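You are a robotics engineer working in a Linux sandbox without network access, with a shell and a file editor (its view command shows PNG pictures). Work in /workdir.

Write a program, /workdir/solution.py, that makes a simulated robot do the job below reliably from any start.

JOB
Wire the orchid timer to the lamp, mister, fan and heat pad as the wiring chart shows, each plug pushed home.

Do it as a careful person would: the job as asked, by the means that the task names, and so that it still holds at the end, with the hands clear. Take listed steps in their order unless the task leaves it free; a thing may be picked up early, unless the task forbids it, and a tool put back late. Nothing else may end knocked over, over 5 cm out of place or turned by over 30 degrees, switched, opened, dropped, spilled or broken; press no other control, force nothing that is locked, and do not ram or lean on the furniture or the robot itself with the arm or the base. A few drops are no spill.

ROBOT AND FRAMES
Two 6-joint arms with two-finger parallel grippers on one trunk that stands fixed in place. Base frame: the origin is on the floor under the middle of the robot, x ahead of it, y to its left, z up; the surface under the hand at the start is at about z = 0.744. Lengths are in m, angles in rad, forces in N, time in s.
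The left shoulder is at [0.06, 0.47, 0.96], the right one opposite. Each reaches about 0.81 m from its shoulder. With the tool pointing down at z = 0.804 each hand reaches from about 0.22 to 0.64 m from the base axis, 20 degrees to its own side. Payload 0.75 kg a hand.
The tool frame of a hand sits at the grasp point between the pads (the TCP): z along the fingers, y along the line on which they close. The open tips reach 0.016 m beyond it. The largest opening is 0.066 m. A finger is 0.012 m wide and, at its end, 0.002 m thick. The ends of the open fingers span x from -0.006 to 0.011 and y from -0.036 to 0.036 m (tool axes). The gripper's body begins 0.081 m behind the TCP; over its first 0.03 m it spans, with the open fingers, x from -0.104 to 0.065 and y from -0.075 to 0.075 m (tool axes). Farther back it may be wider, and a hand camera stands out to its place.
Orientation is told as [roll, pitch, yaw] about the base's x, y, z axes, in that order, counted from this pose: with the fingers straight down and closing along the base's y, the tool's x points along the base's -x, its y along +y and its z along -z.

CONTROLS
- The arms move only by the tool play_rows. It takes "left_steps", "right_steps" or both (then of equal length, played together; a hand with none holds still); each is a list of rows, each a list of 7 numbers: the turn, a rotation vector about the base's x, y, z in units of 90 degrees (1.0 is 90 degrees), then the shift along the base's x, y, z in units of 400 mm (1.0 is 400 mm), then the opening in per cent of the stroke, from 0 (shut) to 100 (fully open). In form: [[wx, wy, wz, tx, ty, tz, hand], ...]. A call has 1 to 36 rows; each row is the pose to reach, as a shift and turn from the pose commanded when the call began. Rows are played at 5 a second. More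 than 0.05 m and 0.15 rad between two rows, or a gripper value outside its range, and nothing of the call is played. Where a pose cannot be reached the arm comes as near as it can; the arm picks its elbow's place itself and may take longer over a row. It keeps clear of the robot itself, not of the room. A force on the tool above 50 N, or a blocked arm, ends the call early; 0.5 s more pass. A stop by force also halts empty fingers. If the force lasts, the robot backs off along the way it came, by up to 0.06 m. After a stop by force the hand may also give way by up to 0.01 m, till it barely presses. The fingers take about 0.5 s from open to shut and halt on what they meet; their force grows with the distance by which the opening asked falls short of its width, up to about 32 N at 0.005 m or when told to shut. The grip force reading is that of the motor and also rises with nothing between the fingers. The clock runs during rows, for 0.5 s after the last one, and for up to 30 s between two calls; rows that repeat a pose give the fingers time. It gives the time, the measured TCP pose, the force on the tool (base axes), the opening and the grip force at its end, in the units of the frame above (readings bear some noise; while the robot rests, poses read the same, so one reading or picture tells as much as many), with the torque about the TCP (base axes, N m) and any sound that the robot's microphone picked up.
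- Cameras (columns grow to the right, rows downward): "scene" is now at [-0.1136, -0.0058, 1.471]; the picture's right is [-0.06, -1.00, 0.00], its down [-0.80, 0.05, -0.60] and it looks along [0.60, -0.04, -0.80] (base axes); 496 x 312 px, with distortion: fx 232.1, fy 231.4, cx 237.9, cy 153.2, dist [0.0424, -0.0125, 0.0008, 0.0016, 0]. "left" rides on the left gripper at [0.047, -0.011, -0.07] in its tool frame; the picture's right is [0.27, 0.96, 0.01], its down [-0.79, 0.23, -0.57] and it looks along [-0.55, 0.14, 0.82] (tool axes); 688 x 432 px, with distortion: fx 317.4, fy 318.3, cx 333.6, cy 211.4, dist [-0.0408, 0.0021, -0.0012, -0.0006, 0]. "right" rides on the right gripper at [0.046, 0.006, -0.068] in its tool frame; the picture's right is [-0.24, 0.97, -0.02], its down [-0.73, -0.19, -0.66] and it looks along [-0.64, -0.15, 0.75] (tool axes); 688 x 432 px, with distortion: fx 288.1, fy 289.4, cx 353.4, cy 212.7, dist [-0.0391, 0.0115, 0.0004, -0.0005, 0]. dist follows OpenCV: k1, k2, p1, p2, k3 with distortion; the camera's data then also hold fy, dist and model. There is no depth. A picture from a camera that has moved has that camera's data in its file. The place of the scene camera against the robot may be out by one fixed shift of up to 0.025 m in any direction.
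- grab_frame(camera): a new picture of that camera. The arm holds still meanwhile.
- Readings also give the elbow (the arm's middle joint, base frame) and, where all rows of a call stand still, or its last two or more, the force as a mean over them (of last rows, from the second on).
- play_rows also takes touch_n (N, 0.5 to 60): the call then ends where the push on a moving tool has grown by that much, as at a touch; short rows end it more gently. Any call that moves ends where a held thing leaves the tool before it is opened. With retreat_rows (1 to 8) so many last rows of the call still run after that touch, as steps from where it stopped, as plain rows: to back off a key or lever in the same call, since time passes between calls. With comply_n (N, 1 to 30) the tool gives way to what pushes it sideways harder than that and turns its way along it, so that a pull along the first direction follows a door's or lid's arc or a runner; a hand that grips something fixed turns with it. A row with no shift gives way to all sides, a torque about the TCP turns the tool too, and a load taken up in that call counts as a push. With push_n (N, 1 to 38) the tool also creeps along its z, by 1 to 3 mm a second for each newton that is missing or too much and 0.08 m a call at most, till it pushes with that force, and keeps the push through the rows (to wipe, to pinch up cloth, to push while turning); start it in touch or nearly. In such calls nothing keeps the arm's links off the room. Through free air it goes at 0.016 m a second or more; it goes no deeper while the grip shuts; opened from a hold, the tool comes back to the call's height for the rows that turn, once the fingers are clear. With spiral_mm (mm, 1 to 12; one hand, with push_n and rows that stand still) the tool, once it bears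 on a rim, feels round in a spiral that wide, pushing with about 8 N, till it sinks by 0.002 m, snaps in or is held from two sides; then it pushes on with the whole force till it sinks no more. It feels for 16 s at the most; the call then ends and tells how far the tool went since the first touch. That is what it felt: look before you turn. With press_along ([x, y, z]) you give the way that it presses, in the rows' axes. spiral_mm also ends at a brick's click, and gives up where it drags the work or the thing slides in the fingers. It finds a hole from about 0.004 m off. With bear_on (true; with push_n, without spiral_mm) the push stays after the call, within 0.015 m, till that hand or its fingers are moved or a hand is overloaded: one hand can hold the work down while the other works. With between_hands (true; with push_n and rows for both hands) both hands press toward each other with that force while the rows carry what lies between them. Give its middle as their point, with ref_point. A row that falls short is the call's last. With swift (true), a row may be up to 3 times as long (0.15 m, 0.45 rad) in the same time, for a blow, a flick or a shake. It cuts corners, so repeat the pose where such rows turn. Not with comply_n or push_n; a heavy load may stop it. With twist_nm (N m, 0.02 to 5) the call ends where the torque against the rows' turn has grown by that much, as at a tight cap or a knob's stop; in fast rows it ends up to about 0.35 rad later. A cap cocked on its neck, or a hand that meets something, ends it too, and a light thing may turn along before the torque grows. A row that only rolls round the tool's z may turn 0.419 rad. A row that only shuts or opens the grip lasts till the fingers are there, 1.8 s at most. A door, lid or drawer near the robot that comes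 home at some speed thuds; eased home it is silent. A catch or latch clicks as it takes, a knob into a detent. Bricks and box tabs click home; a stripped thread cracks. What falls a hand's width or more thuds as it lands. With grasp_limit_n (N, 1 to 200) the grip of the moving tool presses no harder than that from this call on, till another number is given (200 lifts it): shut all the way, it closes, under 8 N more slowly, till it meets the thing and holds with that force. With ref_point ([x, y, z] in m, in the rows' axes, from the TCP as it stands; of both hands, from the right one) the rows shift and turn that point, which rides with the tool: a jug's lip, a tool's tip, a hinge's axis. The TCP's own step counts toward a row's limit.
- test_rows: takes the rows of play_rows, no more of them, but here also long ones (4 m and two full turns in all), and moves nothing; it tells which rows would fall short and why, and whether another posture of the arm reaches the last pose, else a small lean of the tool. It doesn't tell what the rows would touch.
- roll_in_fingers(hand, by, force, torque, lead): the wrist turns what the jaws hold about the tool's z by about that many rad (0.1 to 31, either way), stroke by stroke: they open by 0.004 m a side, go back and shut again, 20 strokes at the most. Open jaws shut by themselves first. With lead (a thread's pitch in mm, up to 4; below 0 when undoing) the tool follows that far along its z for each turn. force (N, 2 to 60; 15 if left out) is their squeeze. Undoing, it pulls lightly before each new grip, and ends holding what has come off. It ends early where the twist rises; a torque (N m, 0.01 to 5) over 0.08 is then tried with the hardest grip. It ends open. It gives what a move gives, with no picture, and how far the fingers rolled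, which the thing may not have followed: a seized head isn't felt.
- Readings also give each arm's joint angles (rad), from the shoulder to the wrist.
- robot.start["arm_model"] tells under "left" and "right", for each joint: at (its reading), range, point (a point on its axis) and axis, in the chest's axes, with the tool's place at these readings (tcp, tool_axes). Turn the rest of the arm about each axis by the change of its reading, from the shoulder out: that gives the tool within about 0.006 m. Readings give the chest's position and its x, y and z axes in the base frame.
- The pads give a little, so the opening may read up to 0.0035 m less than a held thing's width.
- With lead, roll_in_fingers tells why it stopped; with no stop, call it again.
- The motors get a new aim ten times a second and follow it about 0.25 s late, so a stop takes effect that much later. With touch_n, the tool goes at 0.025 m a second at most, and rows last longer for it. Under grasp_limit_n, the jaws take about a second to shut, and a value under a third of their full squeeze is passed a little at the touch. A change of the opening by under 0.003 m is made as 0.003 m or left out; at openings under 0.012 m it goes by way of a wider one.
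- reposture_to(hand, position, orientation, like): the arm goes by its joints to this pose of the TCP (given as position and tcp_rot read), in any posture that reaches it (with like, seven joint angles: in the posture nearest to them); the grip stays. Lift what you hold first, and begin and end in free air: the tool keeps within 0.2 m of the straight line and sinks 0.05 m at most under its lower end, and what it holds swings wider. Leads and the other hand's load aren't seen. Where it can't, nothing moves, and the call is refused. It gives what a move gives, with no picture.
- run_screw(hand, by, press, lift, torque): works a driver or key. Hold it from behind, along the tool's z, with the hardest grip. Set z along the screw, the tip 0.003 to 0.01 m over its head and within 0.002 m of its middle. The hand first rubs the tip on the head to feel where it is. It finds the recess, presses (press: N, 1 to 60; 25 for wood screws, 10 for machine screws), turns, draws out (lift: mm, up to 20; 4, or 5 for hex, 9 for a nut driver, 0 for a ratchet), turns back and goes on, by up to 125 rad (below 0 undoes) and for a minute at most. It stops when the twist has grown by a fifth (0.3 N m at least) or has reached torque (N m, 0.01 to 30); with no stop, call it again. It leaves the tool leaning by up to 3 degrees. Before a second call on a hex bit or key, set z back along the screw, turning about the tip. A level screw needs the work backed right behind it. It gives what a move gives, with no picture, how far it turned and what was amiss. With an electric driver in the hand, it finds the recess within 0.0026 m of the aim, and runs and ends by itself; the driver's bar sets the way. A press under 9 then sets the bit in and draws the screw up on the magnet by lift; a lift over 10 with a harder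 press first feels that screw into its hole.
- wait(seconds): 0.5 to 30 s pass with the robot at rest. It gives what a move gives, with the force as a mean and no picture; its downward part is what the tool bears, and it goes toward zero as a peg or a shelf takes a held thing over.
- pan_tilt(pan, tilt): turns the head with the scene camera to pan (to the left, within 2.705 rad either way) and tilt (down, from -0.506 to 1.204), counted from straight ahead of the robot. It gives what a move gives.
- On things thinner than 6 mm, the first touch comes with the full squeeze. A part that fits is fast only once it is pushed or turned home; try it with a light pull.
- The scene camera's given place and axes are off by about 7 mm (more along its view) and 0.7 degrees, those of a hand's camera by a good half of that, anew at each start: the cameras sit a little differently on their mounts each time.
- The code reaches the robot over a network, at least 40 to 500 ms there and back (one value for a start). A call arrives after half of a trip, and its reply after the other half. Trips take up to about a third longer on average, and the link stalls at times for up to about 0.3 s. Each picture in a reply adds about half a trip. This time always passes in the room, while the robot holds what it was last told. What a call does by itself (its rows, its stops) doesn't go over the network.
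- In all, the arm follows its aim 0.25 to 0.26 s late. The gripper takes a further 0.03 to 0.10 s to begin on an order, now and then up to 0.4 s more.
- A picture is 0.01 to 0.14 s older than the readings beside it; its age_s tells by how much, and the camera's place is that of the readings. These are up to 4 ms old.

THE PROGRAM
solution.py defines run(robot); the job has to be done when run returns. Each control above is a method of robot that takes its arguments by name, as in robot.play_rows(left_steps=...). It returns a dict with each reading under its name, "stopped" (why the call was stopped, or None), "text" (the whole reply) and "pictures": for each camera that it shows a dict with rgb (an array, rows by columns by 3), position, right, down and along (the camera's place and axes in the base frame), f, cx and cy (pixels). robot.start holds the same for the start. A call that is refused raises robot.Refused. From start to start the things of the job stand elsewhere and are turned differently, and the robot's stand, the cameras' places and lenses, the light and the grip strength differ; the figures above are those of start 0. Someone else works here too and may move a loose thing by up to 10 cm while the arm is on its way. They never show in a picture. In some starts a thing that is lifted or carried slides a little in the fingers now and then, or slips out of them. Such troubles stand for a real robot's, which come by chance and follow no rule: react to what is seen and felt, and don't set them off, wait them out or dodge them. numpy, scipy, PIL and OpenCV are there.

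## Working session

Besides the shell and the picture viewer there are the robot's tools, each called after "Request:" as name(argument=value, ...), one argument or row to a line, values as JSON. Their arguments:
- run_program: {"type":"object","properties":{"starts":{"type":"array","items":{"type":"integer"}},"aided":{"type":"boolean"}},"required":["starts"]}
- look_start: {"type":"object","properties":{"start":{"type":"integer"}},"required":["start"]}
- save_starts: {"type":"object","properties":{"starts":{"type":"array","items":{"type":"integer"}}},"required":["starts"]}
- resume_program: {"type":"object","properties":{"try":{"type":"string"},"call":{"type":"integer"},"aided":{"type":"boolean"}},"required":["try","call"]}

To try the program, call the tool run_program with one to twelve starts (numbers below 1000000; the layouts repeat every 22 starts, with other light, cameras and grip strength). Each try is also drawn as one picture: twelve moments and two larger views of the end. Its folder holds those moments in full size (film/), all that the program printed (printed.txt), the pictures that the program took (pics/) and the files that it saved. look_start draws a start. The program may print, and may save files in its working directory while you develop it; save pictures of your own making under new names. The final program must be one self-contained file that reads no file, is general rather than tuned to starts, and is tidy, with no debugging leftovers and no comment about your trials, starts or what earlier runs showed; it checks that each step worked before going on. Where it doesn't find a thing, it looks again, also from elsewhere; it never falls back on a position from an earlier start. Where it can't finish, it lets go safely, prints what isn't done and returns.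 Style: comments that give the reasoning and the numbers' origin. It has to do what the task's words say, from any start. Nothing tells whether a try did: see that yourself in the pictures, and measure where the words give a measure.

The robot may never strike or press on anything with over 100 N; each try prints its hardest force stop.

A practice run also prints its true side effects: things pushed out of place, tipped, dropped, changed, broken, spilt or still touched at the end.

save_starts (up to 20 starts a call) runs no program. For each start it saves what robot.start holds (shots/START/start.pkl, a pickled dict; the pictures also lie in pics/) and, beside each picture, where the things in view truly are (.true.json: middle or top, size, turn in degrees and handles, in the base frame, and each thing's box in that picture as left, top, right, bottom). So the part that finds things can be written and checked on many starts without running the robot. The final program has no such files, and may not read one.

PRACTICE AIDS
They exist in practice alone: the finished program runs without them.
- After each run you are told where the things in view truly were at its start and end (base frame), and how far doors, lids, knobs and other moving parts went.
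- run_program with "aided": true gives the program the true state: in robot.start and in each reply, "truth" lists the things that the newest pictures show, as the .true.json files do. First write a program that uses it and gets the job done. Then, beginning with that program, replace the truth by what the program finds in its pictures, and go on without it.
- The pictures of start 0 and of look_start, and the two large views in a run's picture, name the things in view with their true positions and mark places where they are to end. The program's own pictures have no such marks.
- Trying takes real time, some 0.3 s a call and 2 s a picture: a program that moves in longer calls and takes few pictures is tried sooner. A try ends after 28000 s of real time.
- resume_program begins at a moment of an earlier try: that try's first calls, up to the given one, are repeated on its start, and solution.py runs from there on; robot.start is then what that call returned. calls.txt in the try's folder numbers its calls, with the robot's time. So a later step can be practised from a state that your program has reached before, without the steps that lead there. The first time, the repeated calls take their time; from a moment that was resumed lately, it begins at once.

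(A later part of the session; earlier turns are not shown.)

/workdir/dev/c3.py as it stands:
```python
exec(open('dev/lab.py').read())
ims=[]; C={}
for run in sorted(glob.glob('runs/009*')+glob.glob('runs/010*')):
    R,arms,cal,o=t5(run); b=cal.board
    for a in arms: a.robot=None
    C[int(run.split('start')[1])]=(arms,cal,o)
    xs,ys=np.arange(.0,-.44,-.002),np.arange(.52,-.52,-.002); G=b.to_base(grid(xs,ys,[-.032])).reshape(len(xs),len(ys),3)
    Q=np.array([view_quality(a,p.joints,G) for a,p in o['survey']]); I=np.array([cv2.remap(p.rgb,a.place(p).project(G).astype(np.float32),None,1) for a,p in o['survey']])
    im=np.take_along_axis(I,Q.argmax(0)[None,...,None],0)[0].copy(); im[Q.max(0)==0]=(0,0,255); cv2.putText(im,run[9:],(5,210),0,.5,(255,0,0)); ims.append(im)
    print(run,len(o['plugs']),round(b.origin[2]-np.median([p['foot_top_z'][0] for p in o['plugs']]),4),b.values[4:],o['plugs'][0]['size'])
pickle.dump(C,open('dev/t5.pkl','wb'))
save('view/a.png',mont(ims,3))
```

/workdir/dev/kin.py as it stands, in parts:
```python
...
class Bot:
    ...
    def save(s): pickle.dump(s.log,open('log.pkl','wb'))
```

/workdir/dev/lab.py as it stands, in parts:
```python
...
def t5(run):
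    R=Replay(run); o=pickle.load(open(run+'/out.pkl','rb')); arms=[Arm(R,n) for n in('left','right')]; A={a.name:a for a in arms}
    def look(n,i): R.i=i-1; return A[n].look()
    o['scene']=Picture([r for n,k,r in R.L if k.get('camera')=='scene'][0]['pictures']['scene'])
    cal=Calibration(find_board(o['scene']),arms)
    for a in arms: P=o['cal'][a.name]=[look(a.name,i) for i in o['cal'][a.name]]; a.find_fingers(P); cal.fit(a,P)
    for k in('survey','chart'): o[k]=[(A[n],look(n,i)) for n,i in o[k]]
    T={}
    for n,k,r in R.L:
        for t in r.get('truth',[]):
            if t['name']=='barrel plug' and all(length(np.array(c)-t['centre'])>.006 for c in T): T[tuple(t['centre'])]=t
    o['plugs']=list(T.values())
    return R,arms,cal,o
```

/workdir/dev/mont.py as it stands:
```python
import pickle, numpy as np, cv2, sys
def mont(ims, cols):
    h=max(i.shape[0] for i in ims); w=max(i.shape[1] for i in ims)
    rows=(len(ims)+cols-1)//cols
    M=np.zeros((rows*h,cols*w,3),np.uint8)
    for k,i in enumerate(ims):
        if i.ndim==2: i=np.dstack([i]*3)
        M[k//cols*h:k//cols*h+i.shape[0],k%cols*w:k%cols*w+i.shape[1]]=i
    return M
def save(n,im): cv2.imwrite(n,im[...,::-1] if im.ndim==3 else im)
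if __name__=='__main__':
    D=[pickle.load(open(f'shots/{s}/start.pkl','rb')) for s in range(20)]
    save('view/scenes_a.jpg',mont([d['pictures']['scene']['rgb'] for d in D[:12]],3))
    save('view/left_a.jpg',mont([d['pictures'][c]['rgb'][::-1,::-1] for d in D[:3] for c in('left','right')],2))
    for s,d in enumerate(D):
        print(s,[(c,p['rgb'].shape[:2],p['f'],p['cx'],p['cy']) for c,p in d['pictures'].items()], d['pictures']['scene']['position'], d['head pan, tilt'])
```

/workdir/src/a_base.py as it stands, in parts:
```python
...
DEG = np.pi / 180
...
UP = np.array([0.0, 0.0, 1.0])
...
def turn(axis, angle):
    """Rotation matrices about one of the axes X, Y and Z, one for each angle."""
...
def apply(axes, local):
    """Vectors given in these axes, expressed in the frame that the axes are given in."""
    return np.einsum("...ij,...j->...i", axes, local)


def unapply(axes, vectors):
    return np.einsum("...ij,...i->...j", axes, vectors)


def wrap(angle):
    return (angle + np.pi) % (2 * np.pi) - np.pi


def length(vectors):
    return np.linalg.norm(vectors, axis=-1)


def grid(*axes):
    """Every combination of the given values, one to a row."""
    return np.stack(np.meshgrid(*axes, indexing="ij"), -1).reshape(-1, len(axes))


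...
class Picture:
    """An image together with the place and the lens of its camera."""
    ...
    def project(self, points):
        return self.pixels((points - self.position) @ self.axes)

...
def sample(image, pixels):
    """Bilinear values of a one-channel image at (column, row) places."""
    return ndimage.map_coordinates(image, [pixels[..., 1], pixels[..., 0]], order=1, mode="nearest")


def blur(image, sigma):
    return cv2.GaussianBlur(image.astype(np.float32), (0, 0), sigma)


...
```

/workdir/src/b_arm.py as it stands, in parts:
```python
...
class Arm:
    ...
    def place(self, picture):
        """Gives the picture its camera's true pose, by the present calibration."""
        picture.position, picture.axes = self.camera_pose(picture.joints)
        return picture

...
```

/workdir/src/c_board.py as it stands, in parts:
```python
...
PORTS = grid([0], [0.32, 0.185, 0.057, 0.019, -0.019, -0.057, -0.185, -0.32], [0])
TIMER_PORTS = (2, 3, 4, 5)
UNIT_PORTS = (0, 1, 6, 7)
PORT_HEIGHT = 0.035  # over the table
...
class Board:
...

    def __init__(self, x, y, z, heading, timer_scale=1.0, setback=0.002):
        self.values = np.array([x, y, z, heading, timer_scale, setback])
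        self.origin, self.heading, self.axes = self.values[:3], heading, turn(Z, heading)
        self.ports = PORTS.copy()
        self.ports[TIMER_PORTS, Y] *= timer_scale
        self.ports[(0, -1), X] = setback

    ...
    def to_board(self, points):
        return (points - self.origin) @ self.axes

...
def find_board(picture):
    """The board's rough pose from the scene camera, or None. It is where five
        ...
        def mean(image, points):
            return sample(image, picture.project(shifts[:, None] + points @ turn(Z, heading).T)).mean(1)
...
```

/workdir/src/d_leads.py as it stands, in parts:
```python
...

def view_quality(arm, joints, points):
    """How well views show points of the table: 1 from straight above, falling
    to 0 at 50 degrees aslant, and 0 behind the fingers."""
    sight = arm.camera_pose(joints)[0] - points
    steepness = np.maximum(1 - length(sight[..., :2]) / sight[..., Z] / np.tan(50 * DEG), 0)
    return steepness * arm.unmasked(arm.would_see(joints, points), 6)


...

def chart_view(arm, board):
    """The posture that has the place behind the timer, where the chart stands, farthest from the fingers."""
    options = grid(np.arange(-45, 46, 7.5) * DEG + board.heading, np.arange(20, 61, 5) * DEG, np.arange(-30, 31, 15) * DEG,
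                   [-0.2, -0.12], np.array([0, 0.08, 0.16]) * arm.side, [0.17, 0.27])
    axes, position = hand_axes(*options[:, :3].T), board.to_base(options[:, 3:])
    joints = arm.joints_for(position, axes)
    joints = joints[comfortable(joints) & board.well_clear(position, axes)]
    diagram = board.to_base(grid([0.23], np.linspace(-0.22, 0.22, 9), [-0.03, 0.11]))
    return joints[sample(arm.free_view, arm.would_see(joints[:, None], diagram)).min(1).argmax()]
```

View /workdir/view/a.png

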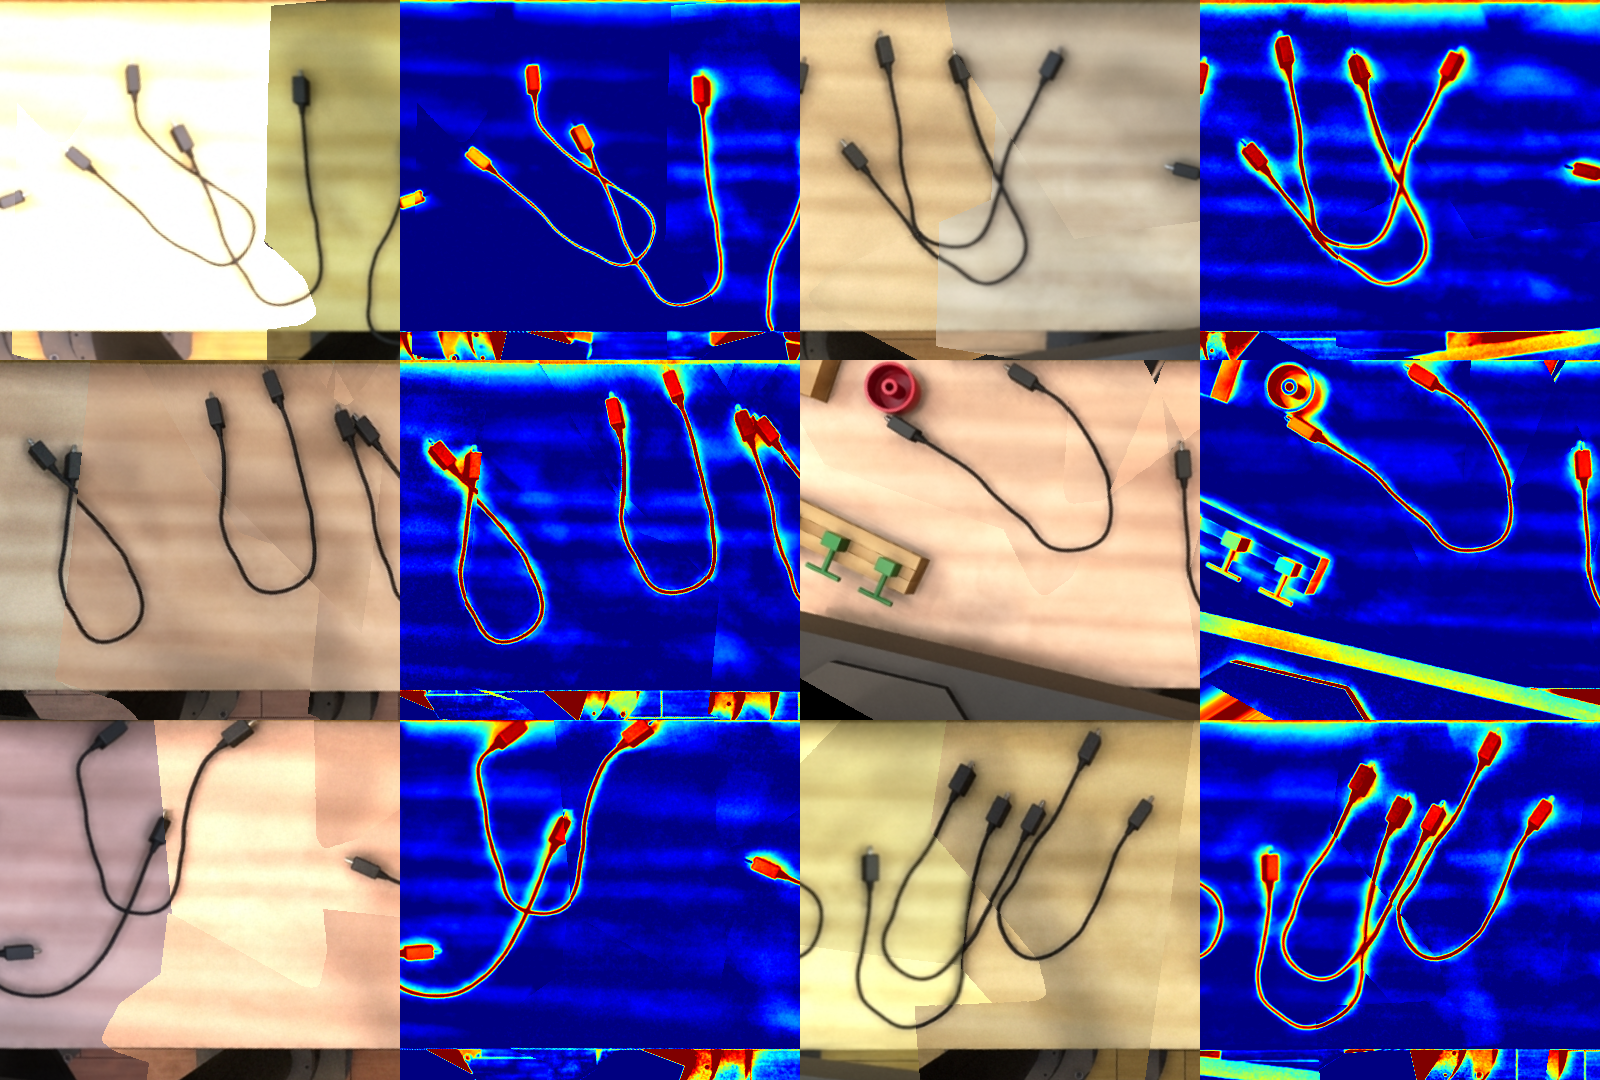

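```bash
cd /workdir && python3 - <<'E'
s=open('src/d_leads.py').read()
a=s.index('def chart_view'); chart=s[a:]; s=s[:a]
open('src/c_chart.py','w').write('\n# ---------------------------------------------------------------- the chart\n\n'+chart)
s=s.replace('''def view_quality''','''# A plug's frame: the origin in the middle of its square body, x toward the pin, z up.
# The sizes are nominal; plugs and leads grow and shrink with the timer.
BODY = np.array([0.0128, 0.0066, 0.0066])  # half sizes
PIN_TIP, TAIL = 0.0226, -0.0226  # the ends of the pin and of the cable's sleeve
CABLE_LENGTH = 0.385
TABLE_EDGE = -0.325  # the near edge, in the board's x


class Plug:
    """A plug that lies on the table or, if it has a port, sits in it."""

    def __init__(self, centre, heading, port=None, doubt=0.0):
        self.centre, self.heading, self.port, self.doubt = np.array(centre), heading, port, doubt
        self.mate = None  # the plug at the other end of its lead
        self.certainty = 0.0  # by how much the leads would fit worse without that pairing
        self.cable = np.zeros((0, 3))  # points along the lead, from this end on

    def to_base(self, local):
        return self.centre + np.asarray(local) @ turn(Z, self.heading).T


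def plug_scores(picture, dark, centres, headings, scale):
    """How much the picture looks like a plug lying at each of these poses: dark
    inside the outline of body and sleeve, bright outside it and beyond the pin."""
    half = BODY * scale
    rim = np.vstack([grid(np.linspace(-0.8, 0.8, 5), [-1, 1], [0]), grid([1], [-0.7, -0.5, 0.5, 0.7], [0]),
                     grid([-1], [-0.85, 0.85], [0])])
    outward = np.trunc(rim)
    sleeve = grid(np.linspace(TAIL + 0.005, TAIL - 0.007, 4), [0], [-0.001]) * scale
    axes = turn(Z, headings)[:, None]
    # A face turned toward the camera ends at its lower edge, one turned away at its upper edge.
    facing = (unapply(axes, (picture.position - centres)[:, None]) - rim * half) * outward
    edge = rim * half - np.sign(facing.sum(-1))[..., None] * half * UP

    def darkness(local):
        return np.clip(sample(dark, picture.project(centres[:, None] + apply(axes, local))), 0.15, 0.9).mean(1)

    body = darkness(edge - 0.0015 * outward) - darkness(edge + 0.0018 * outward)
    cable = darkness(sleeve) - darkness(np.vstack([sleeve + [0, 0.006, 0], sleeve - [0, 0.006, 0], sleeve[2:] * [-1, 1, 1]]))
    return 0.75 * body + 0.25 * cable - np.maximum(0.7 - darkness(grid([-0.6, 0, 0.6], [-0.4, 0.4], [0]) * half), 0)


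def colourfulness(rgb):
    return np.ptp(rgb, axis=-1) / (np.max(rgb, -1) + 10.0)


def find_plugs(picture, dark, centres, scale):
    """The plugs that the picture shows with their middles near the given points, as (score, plug)."""
    centres = centres[sample(dark, picture.project(centres)) > 0.5]
    headings = np.tile(np.arange(0, 360, 12) * DEG, len(centres))
    centres = np.repeat(centres, 30, 0)
    scores = plug_scores(picture, dark, centres, headings, scale)
    nudges = grid(*[np.linspace(-0.0018, 0.0018, 7)] * 2, [0], np.arange(-10, 11, 2) * DEG)
    found = []
    while len(scores) and scores.max() > 0.17:
        tried = np.r_[centres[scores.argmax()], headings[scores.argmax()]] + nudges
        fine = plug_scores(picture, dark, tried[:, :3], tried[:, 3], scale)
        plug = Plug(tried[fine.argmax(), :3], wrap(tried[fine.argmax(), 3]))
        scores[length(centres - plug.centre) < 0.0115] = 0
        patch = cv2.getRectSubPix(picture.rgb, (5, 5), tuple(picture.project(plug.centre)))
        if colourfulness(patch.mean((0, 1))) < 0.42:
            found.append((fine.max(), plug))
    return found


def view_quality''')
s+='''class Survey:
    """The plugs and the run of the leads, from pictures taken from above."""

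    CELL, LEVEL, STEP = 0.0015, 0.003, 0.005
    CORNER = np.array([-0.40, -0.54, -PORT_HEIGHT - 0.003])  # of the mapped space, in the board's frame
    SHAPE = (15, 290, 720)  # levels, and cells along the board's x and y

    def __init__(self, board, views, seated):
        self.board = board
        self.cells = board.to_base(self.CORNER + self.CELL * grid(range(self.SHAPE[1]), range(self.SHAPE[2]), [0]))
        self.cells = self.cells.reshape(self.SHAPE[1:] + (3,))
        darks = [arm.darkness(picture, 0.35) for arm, picture in views]
        qualities = np.array([view_quality(arm, picture.joints, self.cells) for arm, picture in views], np.float32)
        pictures = [picture for _, picture in views]
        self.dark = self.fill_space(pictures, darks, qualities)
        self.plugs = seated + self.loose_plugs(pictures, darks, qualities, seated)[:11 - len(seated)]
        self.clutter = self.other_things(pictures, qualities)

    def fill_space(self, pictures, darks, qualities):
        """Darkness in the space over the table. A cable that hangs in the air shows
        at different places in different views; they agree at its true height."""
        total, weight = np.zeros(self.SHAPE, np.float32), np.zeros(self.SHAPE, np.float32)
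        for picture, dark, quality in zip(pictures, darks, qualities):
            flat = np.dstack([np.clip(sample(dark, picture.project(self.cells)), 0, 1) * quality ** 2, quality ** 2])
            x, y, z = self.board.to_board(picture.position) - self.CORNER
            for level in range(self.SHAPE[0]):
                # Seen from the camera, a higher level is the lowest one shrunk about the point under it.
                shrink = level * self.LEVEL / z
                change = np.array([[1 - shrink, 0, shrink * y / self.CELL], [0, 1 - shrink, shrink * x / self.CELL]])
                lifted = cv2.warpAffine(flat, change, self.SHAPE[:0:-1])
                total[level] += lifted[..., 0]
                weight[level] += lifted[..., 1]
        # Over the table's edge and under the robot's platform a cable may or may not be.
        unknown = (self.board.to_board(self.cells)[..., X] < TABLE_EDGE) | (self.cells[..., X] < 0.15) | (weight < 1e-6)
        return np.where(unknown, 0.55, total / np.maximum(weight, 1e-6))

    def loose_plugs(self, pictures, darks, qualities, seated):
        """What may be plugs on the table, the likeliest first. Each is judged in the best view of it."""
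        found = []
        best_view = ndimage.minimum_filter(qualities, (1, 25, 25)) + 0.01 * qualities
        best_view = np.where(best_view.max(0) > 0, best_view.argmax(0), -1)
        depth = self.board.to_board(self.cells)[..., X]
        middles = self.cells + (0.003 + BODY[Z]) * UP
        for index, (picture, dark) in enumerate(zip(pictures, darks)):
            thick = ndimage.distance_transform_edt(sample(dark, picture.project(middles)) > 0.5) * self.CELL > 0.0044
            places = middles[thick & (best_view == index) & (depth > TABLE_EDGE) & (depth < 0)]
            found += [(score, plug) for score, plug in find_plugs(picture, dark, places, self.board.scale)
                      if all(length(picture.project(plug.centre) - picture.project(other.centre)) > 9 for other in seated)]
        plugs = []
        for score, plug in sorted(found, key=lambda item: -item[0]):
            if all(length(plug.centre - other.centre) > 0.0115 for other in plugs):
                plug.doubt = 40 * max(0.45 - score, 0)
                plugs.append(plug)
        return plugs

    def other_things(self, pictures, qualities):
        """Points of whatever is much redder or greener than the table."""
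        cells, best = self.cells[::3, ::3] + 0.015 * UP, qualities[:, ::3, ::3]
        depth = self.board.to_board(cells)[..., X]
        odd = np.zeros(cells.shape[:2], bool)
        for index, picture in enumerate(pictures):
            red, green, _ = np.log(blur(picture.rgb, 1.5) + 25).transpose(2, 0, 1)
            hue = sample(red - green, picture.project(cells))
            table = (best[index] > 0) & (depth > TABLE_EDGE) & (depth < -0.02)
            odd |= table & (best.argmax(0) == index) & (abs(hue - np.median(hue[table])) > 0.45)
        return cells[odd]

    def trace(self, plug):
        """Follows the cable from a plug along all smooth dark ways at once.
        Returns {other plug: (cost, points)} for the best way to each plug reached."""
        turns, climbs = grid(np.arange(-4, 5) * 0.075, [-1, 0, 1]).T
        cell = np.array([self.CELL, self.CELL, self.LEVEL])
        others = [other for other in self.plugs if other is not plug]
        tails = self.board.to_board(np.array([end.to_base([TAIL * self.board.scale, 0, 0]) for end in [plug] + others]))
        arrivals = np.array([other.heading for other in others]) - self.board.heading
        points, heading, cost = tails[:1], np.array([plug.heading - self.board.heading + np.pi]), np.zeros(1)
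        history, ways = [(points, [0])], {}
        nominal = CABLE_LENGTH * self.board.scale
        for step in range(1, int(1.1 * nominal / self.STEP)):
            parent = np.repeat(np.arange(len(cost)), len(turns))
            heading = (heading[:, None] + turns).ravel()
            points = points[parent] + np.c_[self.STEP * np.cos(heading), self.STEP * np.sin(heading),
                                            self.LEVEL * np.tile(climbs, len(cost))]
            index = (points - self.CORNER) / cell
            dark = ndimage.map_coordinates(self.dark, index.T[[Z, X, Y]], order=1)
            cost = (cost[:, None] + 12 * turns ** 2 + 0.15 * abs(climbs)).ravel() + 6 * np.maximum(0.9 - dark, 0) ** 2
            # Keep the cheapest of like states, and a few states at each place, so that side branches live on.
            keep = np.argsort(cost)[:np.count_nonzero(cost < cost.min() + 14)]
            keep = keep[first_few(np.c_[index[keep], heading[keep] / 0.1], 1)]
            keep = keep[first_few(points[keep, :2] / 0.008, 12)][:600]
            points, heading, cost = points[keep], heading[keep], cost[keep]
            history.append((points, parent[keep]))
            if step * self.STEP < 0.88 * nominal:
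                continue
            rest = unapply(turn(Z, heading)[:, None], tails[1:] - points[:, None])
            total = (cost[:, None] + (rest[..., Y] / 0.003) ** 2 + 4 * wrap(arrivals - heading[:, None]) ** 2
                     + 0.15 * abs(rest[..., Z]) / self.LEVEL + ((step * self.STEP + rest[..., X] - nominal) / LSD) ** 2)
            total[length(rest[..., :2]) > 0.006] = np.inf
            for other, state, least in zip(others, total.argmin(0), total.min(0)):
                if least < ways.get(other, [np.inf])[0]:
                    way = []
                    for earlier, parents in reversed(history):
                        way.append(earlier[state])
                        state = parents[state]
                    ways[other] = least, self.board.to_base(way[::-1])
        return ways

    def pair_up(self, earlier):
        """Settles which plugs share a lead, and drops what turns out to be no plug.
        Pairs among the earlier plugs that still lie where they did are favoured."""
        ways = {plug: self.trace(plug) for plug in self.plugs} if len(self.plugs) > 1 else {}
        same = {plug: old for plug in self.plugs for old in earlier
                if length(plug.centre - old.centre) < 0.008 and abs(wrap(plug.heading - old.heading)) < 25 * DEG}
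        leads = []
        for a, b in itertools.combinations(self.plugs, 2):
            forth, back = ways[a].get(b, (np.inf, None)), ways[b].get(a, (np.inf, None))
            cost = min(forth[0], back[0]) + a.doubt + b.doubt - 50
            if a in same and b in same and same[a].mate is same[b]:
                cost -= min(same[a].certainty, 12) / 2
            if cost < 0:
                leads.append((cost, a, b, forth[1] if forth[0] <= back[0] else back[1][::-1]))
        choices = [(0, [], set())]
        for index, (cost, a, b, _) in enumerate(leads):
            choices += [(total + cost, chosen + [index], ends | {a, b}) for total, chosen, ends in choices
                        if len(chosen) < len(TIMER_PORTS) and not ends & {a, b}]
        least, best, ends = min(choices, key=lambda choice: choice[0])
        for index in best:
            _, a, b, cable = leads[index]
            a.mate, b.mate, a.cable, b.cable = b, a, cable, cable[::-1]
            a.certainty = b.certainty = min(total for total, chosen, _ in choices if index not in chosen) - least
            a.cost = b.cost = _ + 50  #DEV
        strays = [plug for plug in self.plugs if plug not in ends and plug.doubt < 4]
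        self.plugs = [plug for plug in self.plugs
                      if plug in ends or plug.port is not None or plug in strays[:len(PORTS) - len(ends)]]


LSD = 0.007  #DEV
'''
s=s.replace('class Survey:','''def first_few(keys, count):
    """The indices, in order, of the first few rows of each kind; rows are of a kind if they round alike."""
    kinds = np.round(keys).astype(np.int64) @ 4096 ** np.arange(keys.shape[1])
    order = np.argsort(kinds, kind="stable")
    rank = np.arange(len(kinds)) - np.searchsorted(kinds[order], kinds[order])
    return np.sort(order[rank < count])


class Survey:''')
open('src/d_leads.py','w').write(s)
s=open('src/c_board.py').read()
s=s.replace("timer_scale","scale").replace("        self.ports = PORTS.copy()\n","        self.scale, self.ports = scale, PORTS.copy()\n")
open('src/c_board.py','w').write(s)
E
python3 dev/c3.py >/dev/null
cat >> dev/lab.py <<'E'
def draw(S,k=1.):
    im=np.dstack([(255-S.dark.max(0)*120).astype(np.uint8)]*3); b=S.board; px=lambda P:((b.to_board(P)-S.CORNER)[:,1::-1]/S.CELL).round().astype(np.int32); done=set(); col=iter([(255,0,0),(0,160,0),(0,0,255),(200,0,200)]+[(0,0,0)]*9)
    for u in px(S.clutter): cv2.circle(im,tuple(map(int,u)),1,(255,150,0))
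    for p in S.plugs:
        if p in done: continue
        c=next(col); done|={p,p.mate}
        if p.mate: cv2.polylines(im,[px(p.cable)],False,c)
        for e in filter(None,(p,p.mate)): cv2.polylines(im,[px(e.to_base([[-.013,.007,0],[.013,.007,0],[.023,0,0],[.013,-.007,0],[-.013,-.007,0]]))],True,c)
    return cv2.resize(np.ascontiguousarray(im[::-1,::-1][:255]),None,fx=k,fy=k,interpolation=cv2.INTER_AREA)
E
cat > dev/c4.py <<'E'
exec(open('dev/lab.py').read())
C=pickle.load(open('dev/t5.pkl','rb')); ims=[]; LSD=float(sys.argv[1])
for s,(arms,cal,o) in C.items():
    b=cal.board; t=time.time(); S=Survey(b,[(a,a.place(p)) for a,p in o['survey']],[]); t1=time.time(); db=[round(float(p.doubt),1) for p in S.plugs]; S.pair_up([]); T=o['plugs']
    idx={p:int(np.argmin([length(p.centre-t['centre']) for t in T])) for p in S.plugs}
    print(s,'t%.1f %.1f'%(t1-t,time.time()-t1),db[5:],'err %.1f %.0f'%(max(length((p.centre-T[i]['centre'])[:2]) for p,i in idx.items())*1e3,max(abs(wrap(p.heading-(T[i]['yaw']-90)*DEG)) for p,i in idx.items())/DEG),
      ['%.0f c%.1f m%.1f'%((length(np.diff(np.vstack([p.cable[:-1],p.mate.to_base([TAIL*b.scale,0,0])])[1:,:2],axis=0)).sum()+length((p.cable[1]-p.to_base([TAIL*b.scale,0,0]))[:2]))/b.scale*1e3,p.cost,p.certainty) for p in S.plugs if p.mate and idx[p]<idx[p.mate]],round(b.scale,3))
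    ims.append(draw(S,.72))
save('view/a.png',mont(ims,3))
E
python3 dev/c4.py .02
```

```text
1 t1.6 0.6 [0.0, 0.0, 0.0, 2.6, 4.3, 4.5] err 3.9 2 ['405 c9.8 m7.7', '404 c8.6 m9.2', '404 c7.5 m7.7', '393 c11.6 m38.4'] 0.974
8 t1.2 0.5 [0.0, 0.0, 0.0, 6.3] err 3.3 2 ['401 c33.8 m16.2', '401 c23.4 m26.6', '399 c20.7 m29.3'] 0.986
9 t2.0 0.7 [0.0, 0.0, 0.4, 3.3, 4.0, 4.0] err 3.6 3 ['380 c6.3 m43.7', '384 c7.3 m42.7', '384 c8.7 m41.3', '384 c9.7 m40.3'] 1.025
10 t1.8 0.7 [0.0, 0.0, 0.0, 3.2, 3.5, 3.8] err 6.9 2 ['402 c6.1 m2.0', '385 c9.5 m2.0', '391 c7.0 m43.0', '394 c9.1 m40.9'] 0.999
13 t1.5 0.6 [0.0, 0.0, 0.0, 4.3, 5.5, 5.5] err 7.5 3 ['396 c7.7 m42.3', '388 c6.9 m16.0', '393 c9.3 m40.7', '390 c8.3 m5.5'] 1.002
14 t1.1 0.5 [0.0, 0.5, 1.2, 3.1, 5.1, 5.5] err 7.6 3 ['398 c7.3 m7.7', '398 c6.9 m43.1', '399 c10.0 m40.0', '401 c11.1 m38.9'] 0.982
18 t1.4 0.8 [0.0, 0.0, 0.0, 2.5, 3.0, 3.7] err 12.5 2 ['372 c7.2 m3.0', '381 c6.1 m43.9', '380 c7.7 m42.3', '389 c10.7 m3.0'] 1.031
2 t1.3 0.6 [0.0, 0.0, 0.0, 4.1, 5.7, 5.8] err 4.2 3 ['390 c9.6 m40.4', '387 c7.3 m42.7', '391 c11.4 m2.4', '386 c9.1 m2.4'] 1.01
21 t1.4 0.7 [0.0, 0.1, 4.8, 5.7, 5.8, 6.8] err 5.6 2 ['380 c6.6 m10.8', '376 c3.9 m46.1', '376 c8.4 m39.5', '377 c15.3 m34.7'] 1.041
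3 t1.6 0.8 [0.0, 0.0, 0.0, 3.3, 3.8, 4.8] err 11.7 2 ['383 c8.8 m8.7', '376 c7.2 m10.3', '365 c11.8 m1.1', '365 c11.1 m1.1'] 1.038
4 t2.1 0.6 [0.0, 0.2, 0.9, 5.5, 5.5, 5.9] err 7.2 2 ['402 c8.1 m41.9', '399 c12.6 m16.3', '403 c8.7 m16.3', '401 c11.7 m38.3'] 0.977
5 t1.2 0.5 [0.0, 3.5, 4.3, 4.8, 5.0, 5.4] err 2.0 2 ['373 c13.0 m37.0', '374 c8.4 m41.6', '373 c7.7 m42.3', '372 c15.3 m34.7'] 1.049
6 t2.1 0.5 [0.0, 0.0, 0.0, 1.6, 2.1, 2.6] err 6.2 3 ['393 c7.8 m42.2', '395 c7.1 m13.5', '393 c6.3 m13.5', '392 c7.6 m42.4'] 0.998
```

View /workdir/view/a.png

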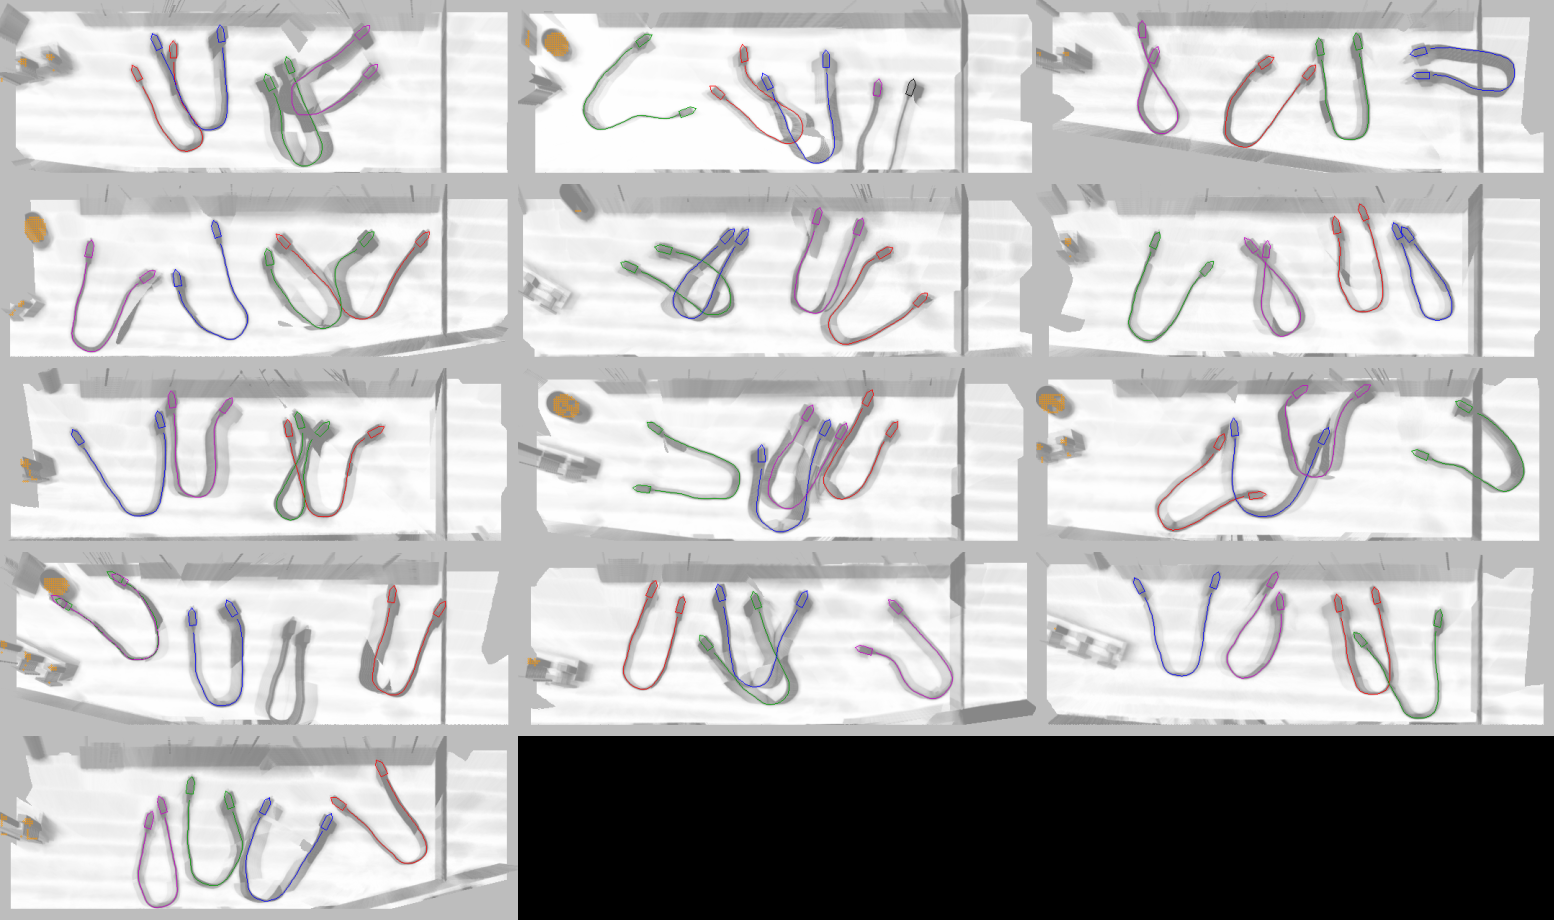

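```bash
cd /workdir && python3 - <<'E'
s=open('src/d_leads.py').read()
s=s.replace("CABLE_LENGTH = 0.385","CABLE_LENGTH = 0.392  # from sleeve to sleeve, the same for all four leads").replace("plugs and leads grow","the plugs grow").replace("        nominal = CABLE_LENGTH * self.board.scale\n","").replace("1.1 * nominal","1.06 * CABLE_LENGTH").replace("0.88 * nominal","0.9 * CABLE_LENGTH").replace("- nominal) / LSD","- CABLE_LENGTH) / LSD")
s=s.replace('''        return self.centre + np.asarray(local) @ turn(Z, self.heading).T
''','''        return self.centre + np.asarray(local) @ turn(Z, self.heading).T

    def to_plug(self, points):
        return (points - self.centre) @ turn(Z, self.heading)

    def rules_out(self, centres):
        """Whether a plug with its middle there would have to pass through this one."""
        return length(self.to_plug(centres)[..., :2] / [0.027, 0.0115]) < 1
''').replace("scores[length(centres - plug.centre) < 0.0115] = 0","scores[plug.rules_out(centres)] = 0").replace("if all(length(plug.centre - other.centre) > 0.0115 for other in plugs):","if not any(other.rules_out(plug.centre) for other in plugs):")
s=s.replace('''        unknown = (self.board.to_board(self.cells)[..., X] < TABLE_EDGE) | (self.cells[..., X] < 0.15) | (weight < 1e-6)
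        return np.where(unknown, 0.55, total / np.maximum(weight, 1e-6))
''','''        unknown = (self.board.to_board(self.cells)[..., X] < TABLE_EDGE) | (self.cells[..., X] < 0.15) | (weight[2] < 1e-6)
        dark = total / np.maximum(weight, 1e-6)
        dark[:, unknown] = np.outer(np.arange(self.SHAPE[0]) == 2, np.clip(dark[2, unknown], 0.6, 0.75))
        return dark
''').replace("first_few(points[keep, :2] / 0.008, 12)][:600]","first_few(np.c_[points[keep, :2] / 0.008, heading[keep] / 0.6], 10)][:1500]")
open('src/d_leads.py','w').write(s)
s=open('dev/lab.py').read()
s=s.replace("    o['plugs']=list(T.values())\n","""    o['plugs']=list(T.values()); o['pairs']={(t[1]['centre'][1],t[2]['centre'][1]) for n,k,r in R.L for L in [r.get('truth',[])] for t in zip(L,L[1:],L[2:]) if [x['name'] for x in t]==['black lead','barrel plug','barrel plug']}
""")
open('dev/lab.py','w').write(s)
s=open('dev/c4.py').read().replace("/b.scale*1e3","*1e3").replace("'%.0f c%.1f m%.1f'%(","('' if min(abs(np.sort(pr)-np.sort([T[idx[e]]['centre'][1] for e in(p,p.mate)])).max() for pr in o['pairs'])<.004 else 'WRONG ')+'%.0f c%.0f m%.1f'%(")
open('dev/c4.py','w').write(s)
E
python3 dev/c3.py >/dev/null;python3 dev/c4.py .005
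```

```text
1 t1.4 1.9 [0.0, 0.0, 0.0, 2.6, 4.3, 4.5] err 3.9 2 ['395 c9 m38.9', '393 c8 m19.0', '393 c6 m38.9', '386 c9 m40.5'] 0.974
8 t1.1 1.1 [0.0, 0.0, 0.0] err 3.3 2 ['394 c33 m16.9', '394 c23 m27.3', '393 c20 m29.7', '389 c22 m27.9'] 0.986
9 t1.8 2.2 [0.0, 0.0, 0.4, 4.0, 4.2, 4.3] err 3.6 3 ['393 c7 m27.4', '392 c7 m43.1', '394 c10 m39.9', '393 c10 m21.1'] 1.025
10 t1.5 2.3 [0.0, 0.0, 0.0, 3.2, 3.5, 3.9] err 6.9 2 ['391 c8 m5.0', '392 c7 m5.0', '391 c7 m42.6', '392 c9 m41.1'] 0.999
13 t1.3 2.3 [0.0, 0.0, 0.0, 5.5, 6.6, 6.7] err 7.5 3 ['394 c7 m32.0', '389 c7 m42.7', '390 c8 m32.0', '391 c7 m42.9'] 1.002
14 t1.1 1.2 [0.0, 0.5, 1.2, 7.4] err 7.6 3 ['391 c7 m43.0', '390 c6 m43.6', '393 c9 m40.6', '394 c10 m35.6'] 0.982
18 t1.3 1.5 [0.0, 0.0, 0.0, 2.5, 3.7, 6.0] err 12.5 2 ['391 c8 m4.2', '392 c6 m44.2', '392 c8 m41.6', '396 c11 m4.2'] 1.031
2 t1.3 2.5 [0.0, 0.0, 0.0, 5.8, 8.7, 9.6] err 4.2 3 ['394 c10 m40.3', '390 c7 m42.6', '390 c9 m3.6', '389 c9 m3.6'] 1.01
21 t1.3 1.5 [0.0, 0.1, 4.8, 6.8, 7.8, 9.4] err 5.6 2 ['391 c8 m13.3', '392 c4 m37.1', '391 c9 m41.0', '392 c15 m35.3'] 1.041
3 t1.5 2.4 [0.0, 0.0, 0.0, 7.4, 9.4, 9.7] err 5.8 2 ['391 c9 m40.9', '391 c7 m42.5', '391 c14 m36.4', '390 c7 m43.2'] 1.038
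4 t1.9 2.8 [0.0, 0.2, 0.9, 5.9, 6.0, 6.4] err 7.2 2 ['392 c7 m43.2', '394 c9 m9.2', '393 c8 m9.2', '391 c11 m39.0'] 0.977
5 t1.2 1.2 [0.0, 3.5, 4.3, 5.0, 9.0] err 2.0 2 ['390 c12 m37.7', '392 c8 m42.4', '391 c7 m43.0', '390 c15 m35.0'] 1.049
6 t1.9 0.8 [0.0, 0.0, 0.0, 1.6, 3.2, 3.3] err 6.2 3 ['391 c7 m43.1', '392 c7 m13.1', '392 c6 m13.1', '391 c8 m42.5'] 0.998
```

```bash
cd /workdir && sed -i 's/) \/ LSD) \*\* 2)/) \/ 0.005) ** 2)/; /^LSD = /d; s/b.doubt - 50/b.doubt - 70/; s/_ + 50/_ + 70/; s/\[:11 - len(seated)\]/[:13 - len(seated)]/' src/d_leads.py
python3 - <<'E'
exec(open('dev/lab.py').read())
C=pickle.load(open('dev/t5.pkl','rb')); ims=[]
for s,(arms,cal,o) in list(C.items())[:8]:
    b=cal.board; v,u=np.arange(.2,-.04,-.002),np.arange(.27,-.27,-.002); g=grid(v,u); G=b.to_base(np.c_[.2+g[:,0]*.35,g[:,1],-.035+g[:,0]*.94]).reshape(len(v),len(u),3)
    for p in [a.place(p) for a,p in o['chart']]+[o['scene']]: ims.append(cv2.remap(p.rgb,p.project(G).astype(np.float32),None,1))
big=[cv2.resize(a.place(p).rgb[::-1,::-1][200:],None,fx=1.17,fy=1.17) for s in(8,4) for a,p in C[s][2]['chart'][:1]]
M=mont(ims,6); B=mont(big,2); save('view/a.png',np.vstack([M[:,:B.shape[1]],B]))
E
```

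```text
(no output)
```

View /workdir/view/a.png

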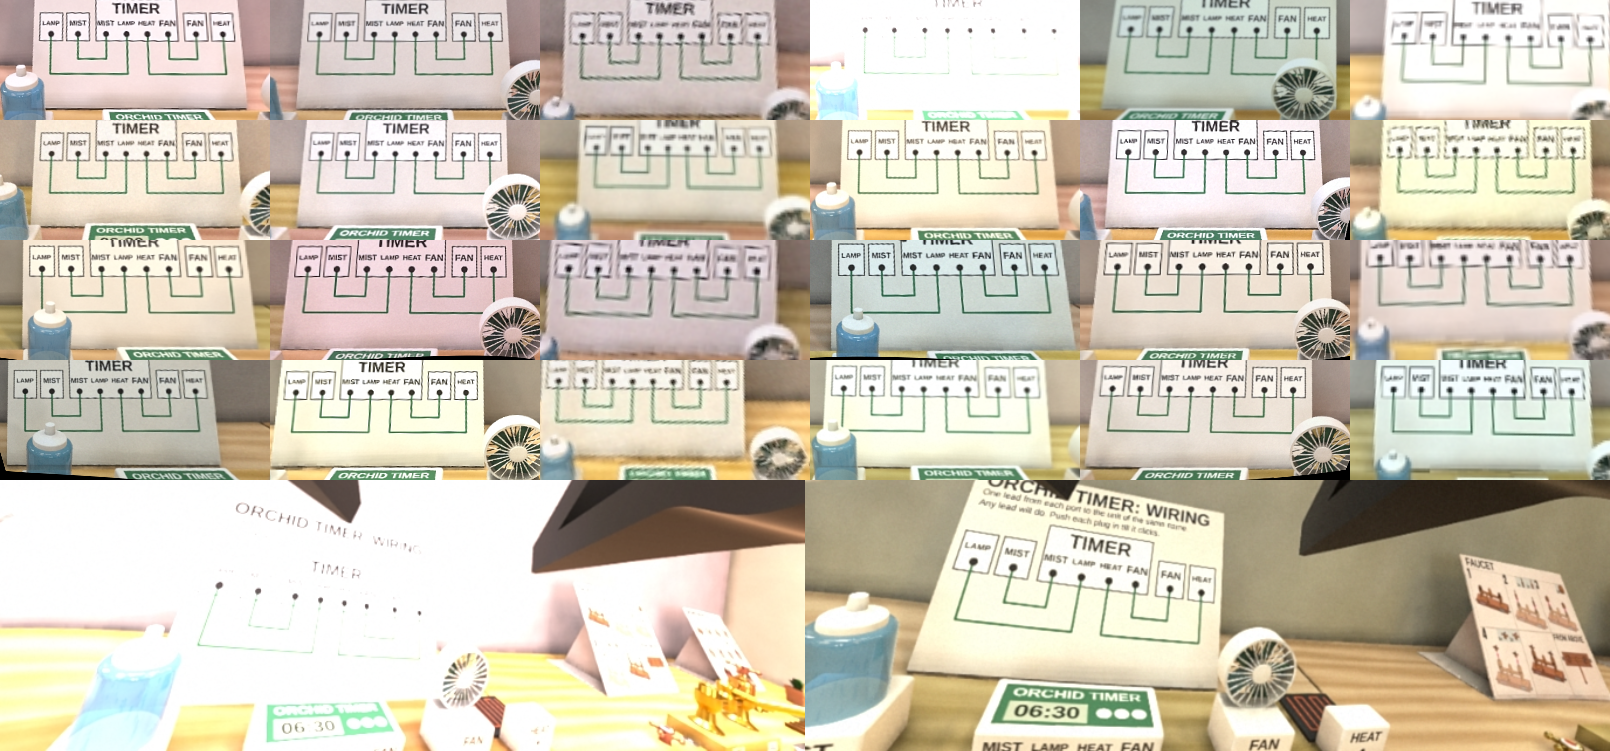

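```bash
cd /workdir && python3 - <<'E'
s=open('src/c_chart.py').read()
s=s.replace("[0.17, 0.27])","[0.26, 0.32])").rstrip()+'''


def read_chart(picture, board):
    """The pairs of ports, as (timer's, unit's), that the chart joins, or None if
    it is not legible. The chart has a dot for each port, in the ports' own order;
    a line runs down from one dot, across, and up to the other."""
    # Straighten the card, which leans back by 20 degrees, at 2 mm a pixel.
    ups, sides = np.meshgrid(np.arange(0.28, -0.04, -0.002), np.arange(0.36, -0.36, -0.002), indexing="ij")
    card = board.to_base(np.dstack([0.2 + 0.35 * ups, sides, 0.94 * ups - PORT_HEIGHT]))
    red = blur(sample(picture.rgb[..., 0].astype(np.float32), picture.project(card)), 0.6)
    ink = 1 - (red + 5) / (cv2.morphologyEx(red, cv2.MORPH_CLOSE, np.ones((11, 11), np.uint8)) + 5)
    blots, lines = blur(ink, 2), ndimage.maximum_filter(ink, 3)

    # The dots: eight blots in a row, each with a line below it and blank paper between the lines.
    spacing = np.array([-1, -0.70, -0.365, -0.12, 0.12, 0.365, 0.70, 1])
    peaks = np.argwhere((blots == ndimage.maximum_filter(blots, 7)) & (blots > 0.12))[:, ::-1]
    first, last = peaks[grid(range(len(peaks)), range(len(peaks))).T.astype(int)]
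    likely = np.all(abs(last - first - [185, 0]) < [60, 25], 1)
    if not likely.any():
        return None
    shares = (spacing + np.outer(np.linspace(-0.06, 0.06, 9), 1 - spacing ** 2) + 1) / 2
    rows = (first[likely, None, None] + shares[..., None] * (last - first)[likely, None, None]).reshape(-1, 8, 2)
    fit = np.sqrt(sample(np.maximum(blots, 0), rows)).mean(1)
    for below in (9, 13):
        fit += sample(lines, rows + [0, below]).mean(1) - sample(lines, (rows[:, 1:] + rows[:, :-1]) / 2 + [0, below]).mean(1)
    dots = rows[fit.argmax()]

    def joined(a, b):
        """The ink on the faintest stretch of the best such line between two dots."""
        depth, slant_a, slant_b, sag = grid(range(12, 75), *[np.linspace(-0.12, 0.12, 5)] * 2, [-2, 0, 2]).T
        corners = np.broadcast_arrays(a, a + np.c_[slant_a * depth, depth], b + np.c_[slant_b * depth, depth + sag], b)
        return np.min([np.percentile(sample(lines, np.linspace(start, end, 24)), 10, axis=0)
                       for start, end in zip(corners, corners[1:])], 0).max()

    table = np.array([[joined(dots[timer], dots[unit]) for unit in UNIT_PORTS] for timer in TIMER_PORTS])
    timers, units = optimize.linear_sum_assignment(-table)
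    faintest = table[timers, units].min()
    table[timers, units] = 0
    CH.append((round(faintest, 2), round(table.max(), 2)))  #DEV
    if faintest < max(0.08, 1.7 * table.max()):
        return None
    return [(TIMER_PORTS[timer], UNIT_PORTS[unit]) for timer, unit in zip(timers, units)]

CH = []  #DEV
'''
open('src/c_chart.py','w').write(s)
E
python3 - <<'E'
exec(open('dev/lab.py').read())
C=pickle.load(open('dev/t5.pkl','rb')); ok=[(2,1),(3,0),(4,7),(5,6)]
for s,(arms,cal,o) in C.items():
    t=time.time(); r=[read_chart(p,cal.board) for p in [a.place(p) for a,p in o['chart']]+[o['scene']]]; print(s,[x and x==ok for x in r],np.array(CH).ravel(),round(time.time()-t,1)); CH.clear()
r=[]
for s in os.listdir('shots'):
    p=Picture(pickle.load(open(f'shots/{s}/start.pkl','rb'))['pictures']['scene']); x=read_chart(p,find_board(p)); r.append(x and x==ok)
print(r)
E
```

```text
1 [True, None, None] [0.33 0.16 0.28 0.18 0.26 0.17] 0.8
8 [None, None, None] [0.   0.01 0.08 0.15 0.13 0.1 ] 0.8
9 [True, None, None] [0.27 0.15 0.08 0.15 0.2  0.16] 0.9
10 [True, True, None] [0.22 0.09 0.49 0.12 0.23 0.14] 0.9
13 [None, None, None] [0.15 0.13 0.05 0.06 0.26 0.16] 0.9
14 [True, None, None] [0.49 0.06 0.04 0.1  0.22 0.14] 0.9
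18 [None, True, None] [0.2  0.17 0.42 0.13 0.24 0.15] 0.9
2 [None, None, None] [0.17 0.11 0.19 0.15 0.31 0.21] 0.9
21 [True, None, True] [0.44 0.09 0.08 0.13 0.3  0.09] 0.9
3 [True, None, None] [0.38 0.1  0.11 0.16 0.26 0.18] 0.9
4 [None, True, True] [0.19 0.13 0.26 0.15 0.22 0.11] 0.9
5 [None, None, None] [0.23 0.16 0.09 0.14 0.22 0.14] 0.9
6 [True, True, None] [0.47 0.12 0.44 0.1  0.2  0.13] 0.8
[None, None, None, None, None, None, None, None, None, None, None, None, None, None, None, None, None, None, None, None, None, None, None, None, None, None, None, None, None, None, None, None, None, None, None, None, None, None, True, None]
```

```bash
cd /workdir && python3 - <<'E'
s=open('src/c_chart.py').read()
s=s.replace("cv2.morphologyEx(red, cv2.MORPH_CLOSE, np.ones((11, 11), np.uint8)) + 5)","np.minimum(cv2.morphologyEx(red, cv2.MORPH_CLOSE, np.ones((11, 11), np.uint8)),\n                                      cv2.medianBlur(red.astype(np.uint8), 19)) + 5)")
s=s.replace("    table = np.array([[joined","    DBG[:] = lines, dots  #DEV\n    table = np.array([[joined").replace("CH = []","CH, DBG = [], []")
open('src/c_chart.py','w').write(s)
E
cat > dev/c5.py <<'E'
exec(open('dev/lab.py').read())
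C=pickle.load(open('dev/t5.pkl','rb')); ok=[(2,1),(3,0),(4,7),(5,6)]; ims=[]
for s,(arms,cal,o) in C.items():
    r=[]
    for p in [a.place(p) for a,p in o['chart']]+[o['scene']]:
        r.append(read_chart(p,cal.board))
        if not r[-1]:
            im=np.dstack([(np.clip(DBG[0]*2,0,1)*255).astype(np.uint8)]*3); ims.append(im)
            for d in DBG[1]: cv2.circle(im,tuple(map(int,d)),2,(255,0,0),-1)
    print(s,[x and x==ok for x in r],np.array(CH).ravel()); CH.clear()
save('view/a.png',mont(ims[:16],4))
E
python3 dev/c5.py
```

```text
1 [True, True, True] [0.29 0.13 0.33 0.14 0.23 0.1 ]
8 [None, None, True] [-0.    0.    0.07  0.08  0.16  0.06]
9 [True, None, True] [0.24 0.12 0.05 0.14 0.19 0.08]
10 [True, True, True] [0.23 0.09 0.48 0.12 0.2  0.1 ]
13 [None, None, True] [0.13 0.1  0.02 0.05 0.15 0.08]
14 [True, None, True] [0.31 0.14 0.01 0.1  0.2  0.07]
18 [None, True, True] [0.16 0.13 0.25 0.13 0.21 0.11]
2 [True, True, True] [0.19 0.08 0.29 0.11 0.24 0.12]
21 [True, None, None] [0.29 0.1  0.05 0.1  0.16 0.14]
3 [True, None, True] [0.23 0.11 0.1  0.12 0.22 0.1 ]
4 [True, True, True] [0.23 0.09 0.24 0.1  0.19 0.09]
5 [True, None, True] [0.2  0.1  0.08 0.11 0.17 0.08]
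6 [True, True, True] [0.3  0.11 0.31 0.13 0.15 0.07]
```

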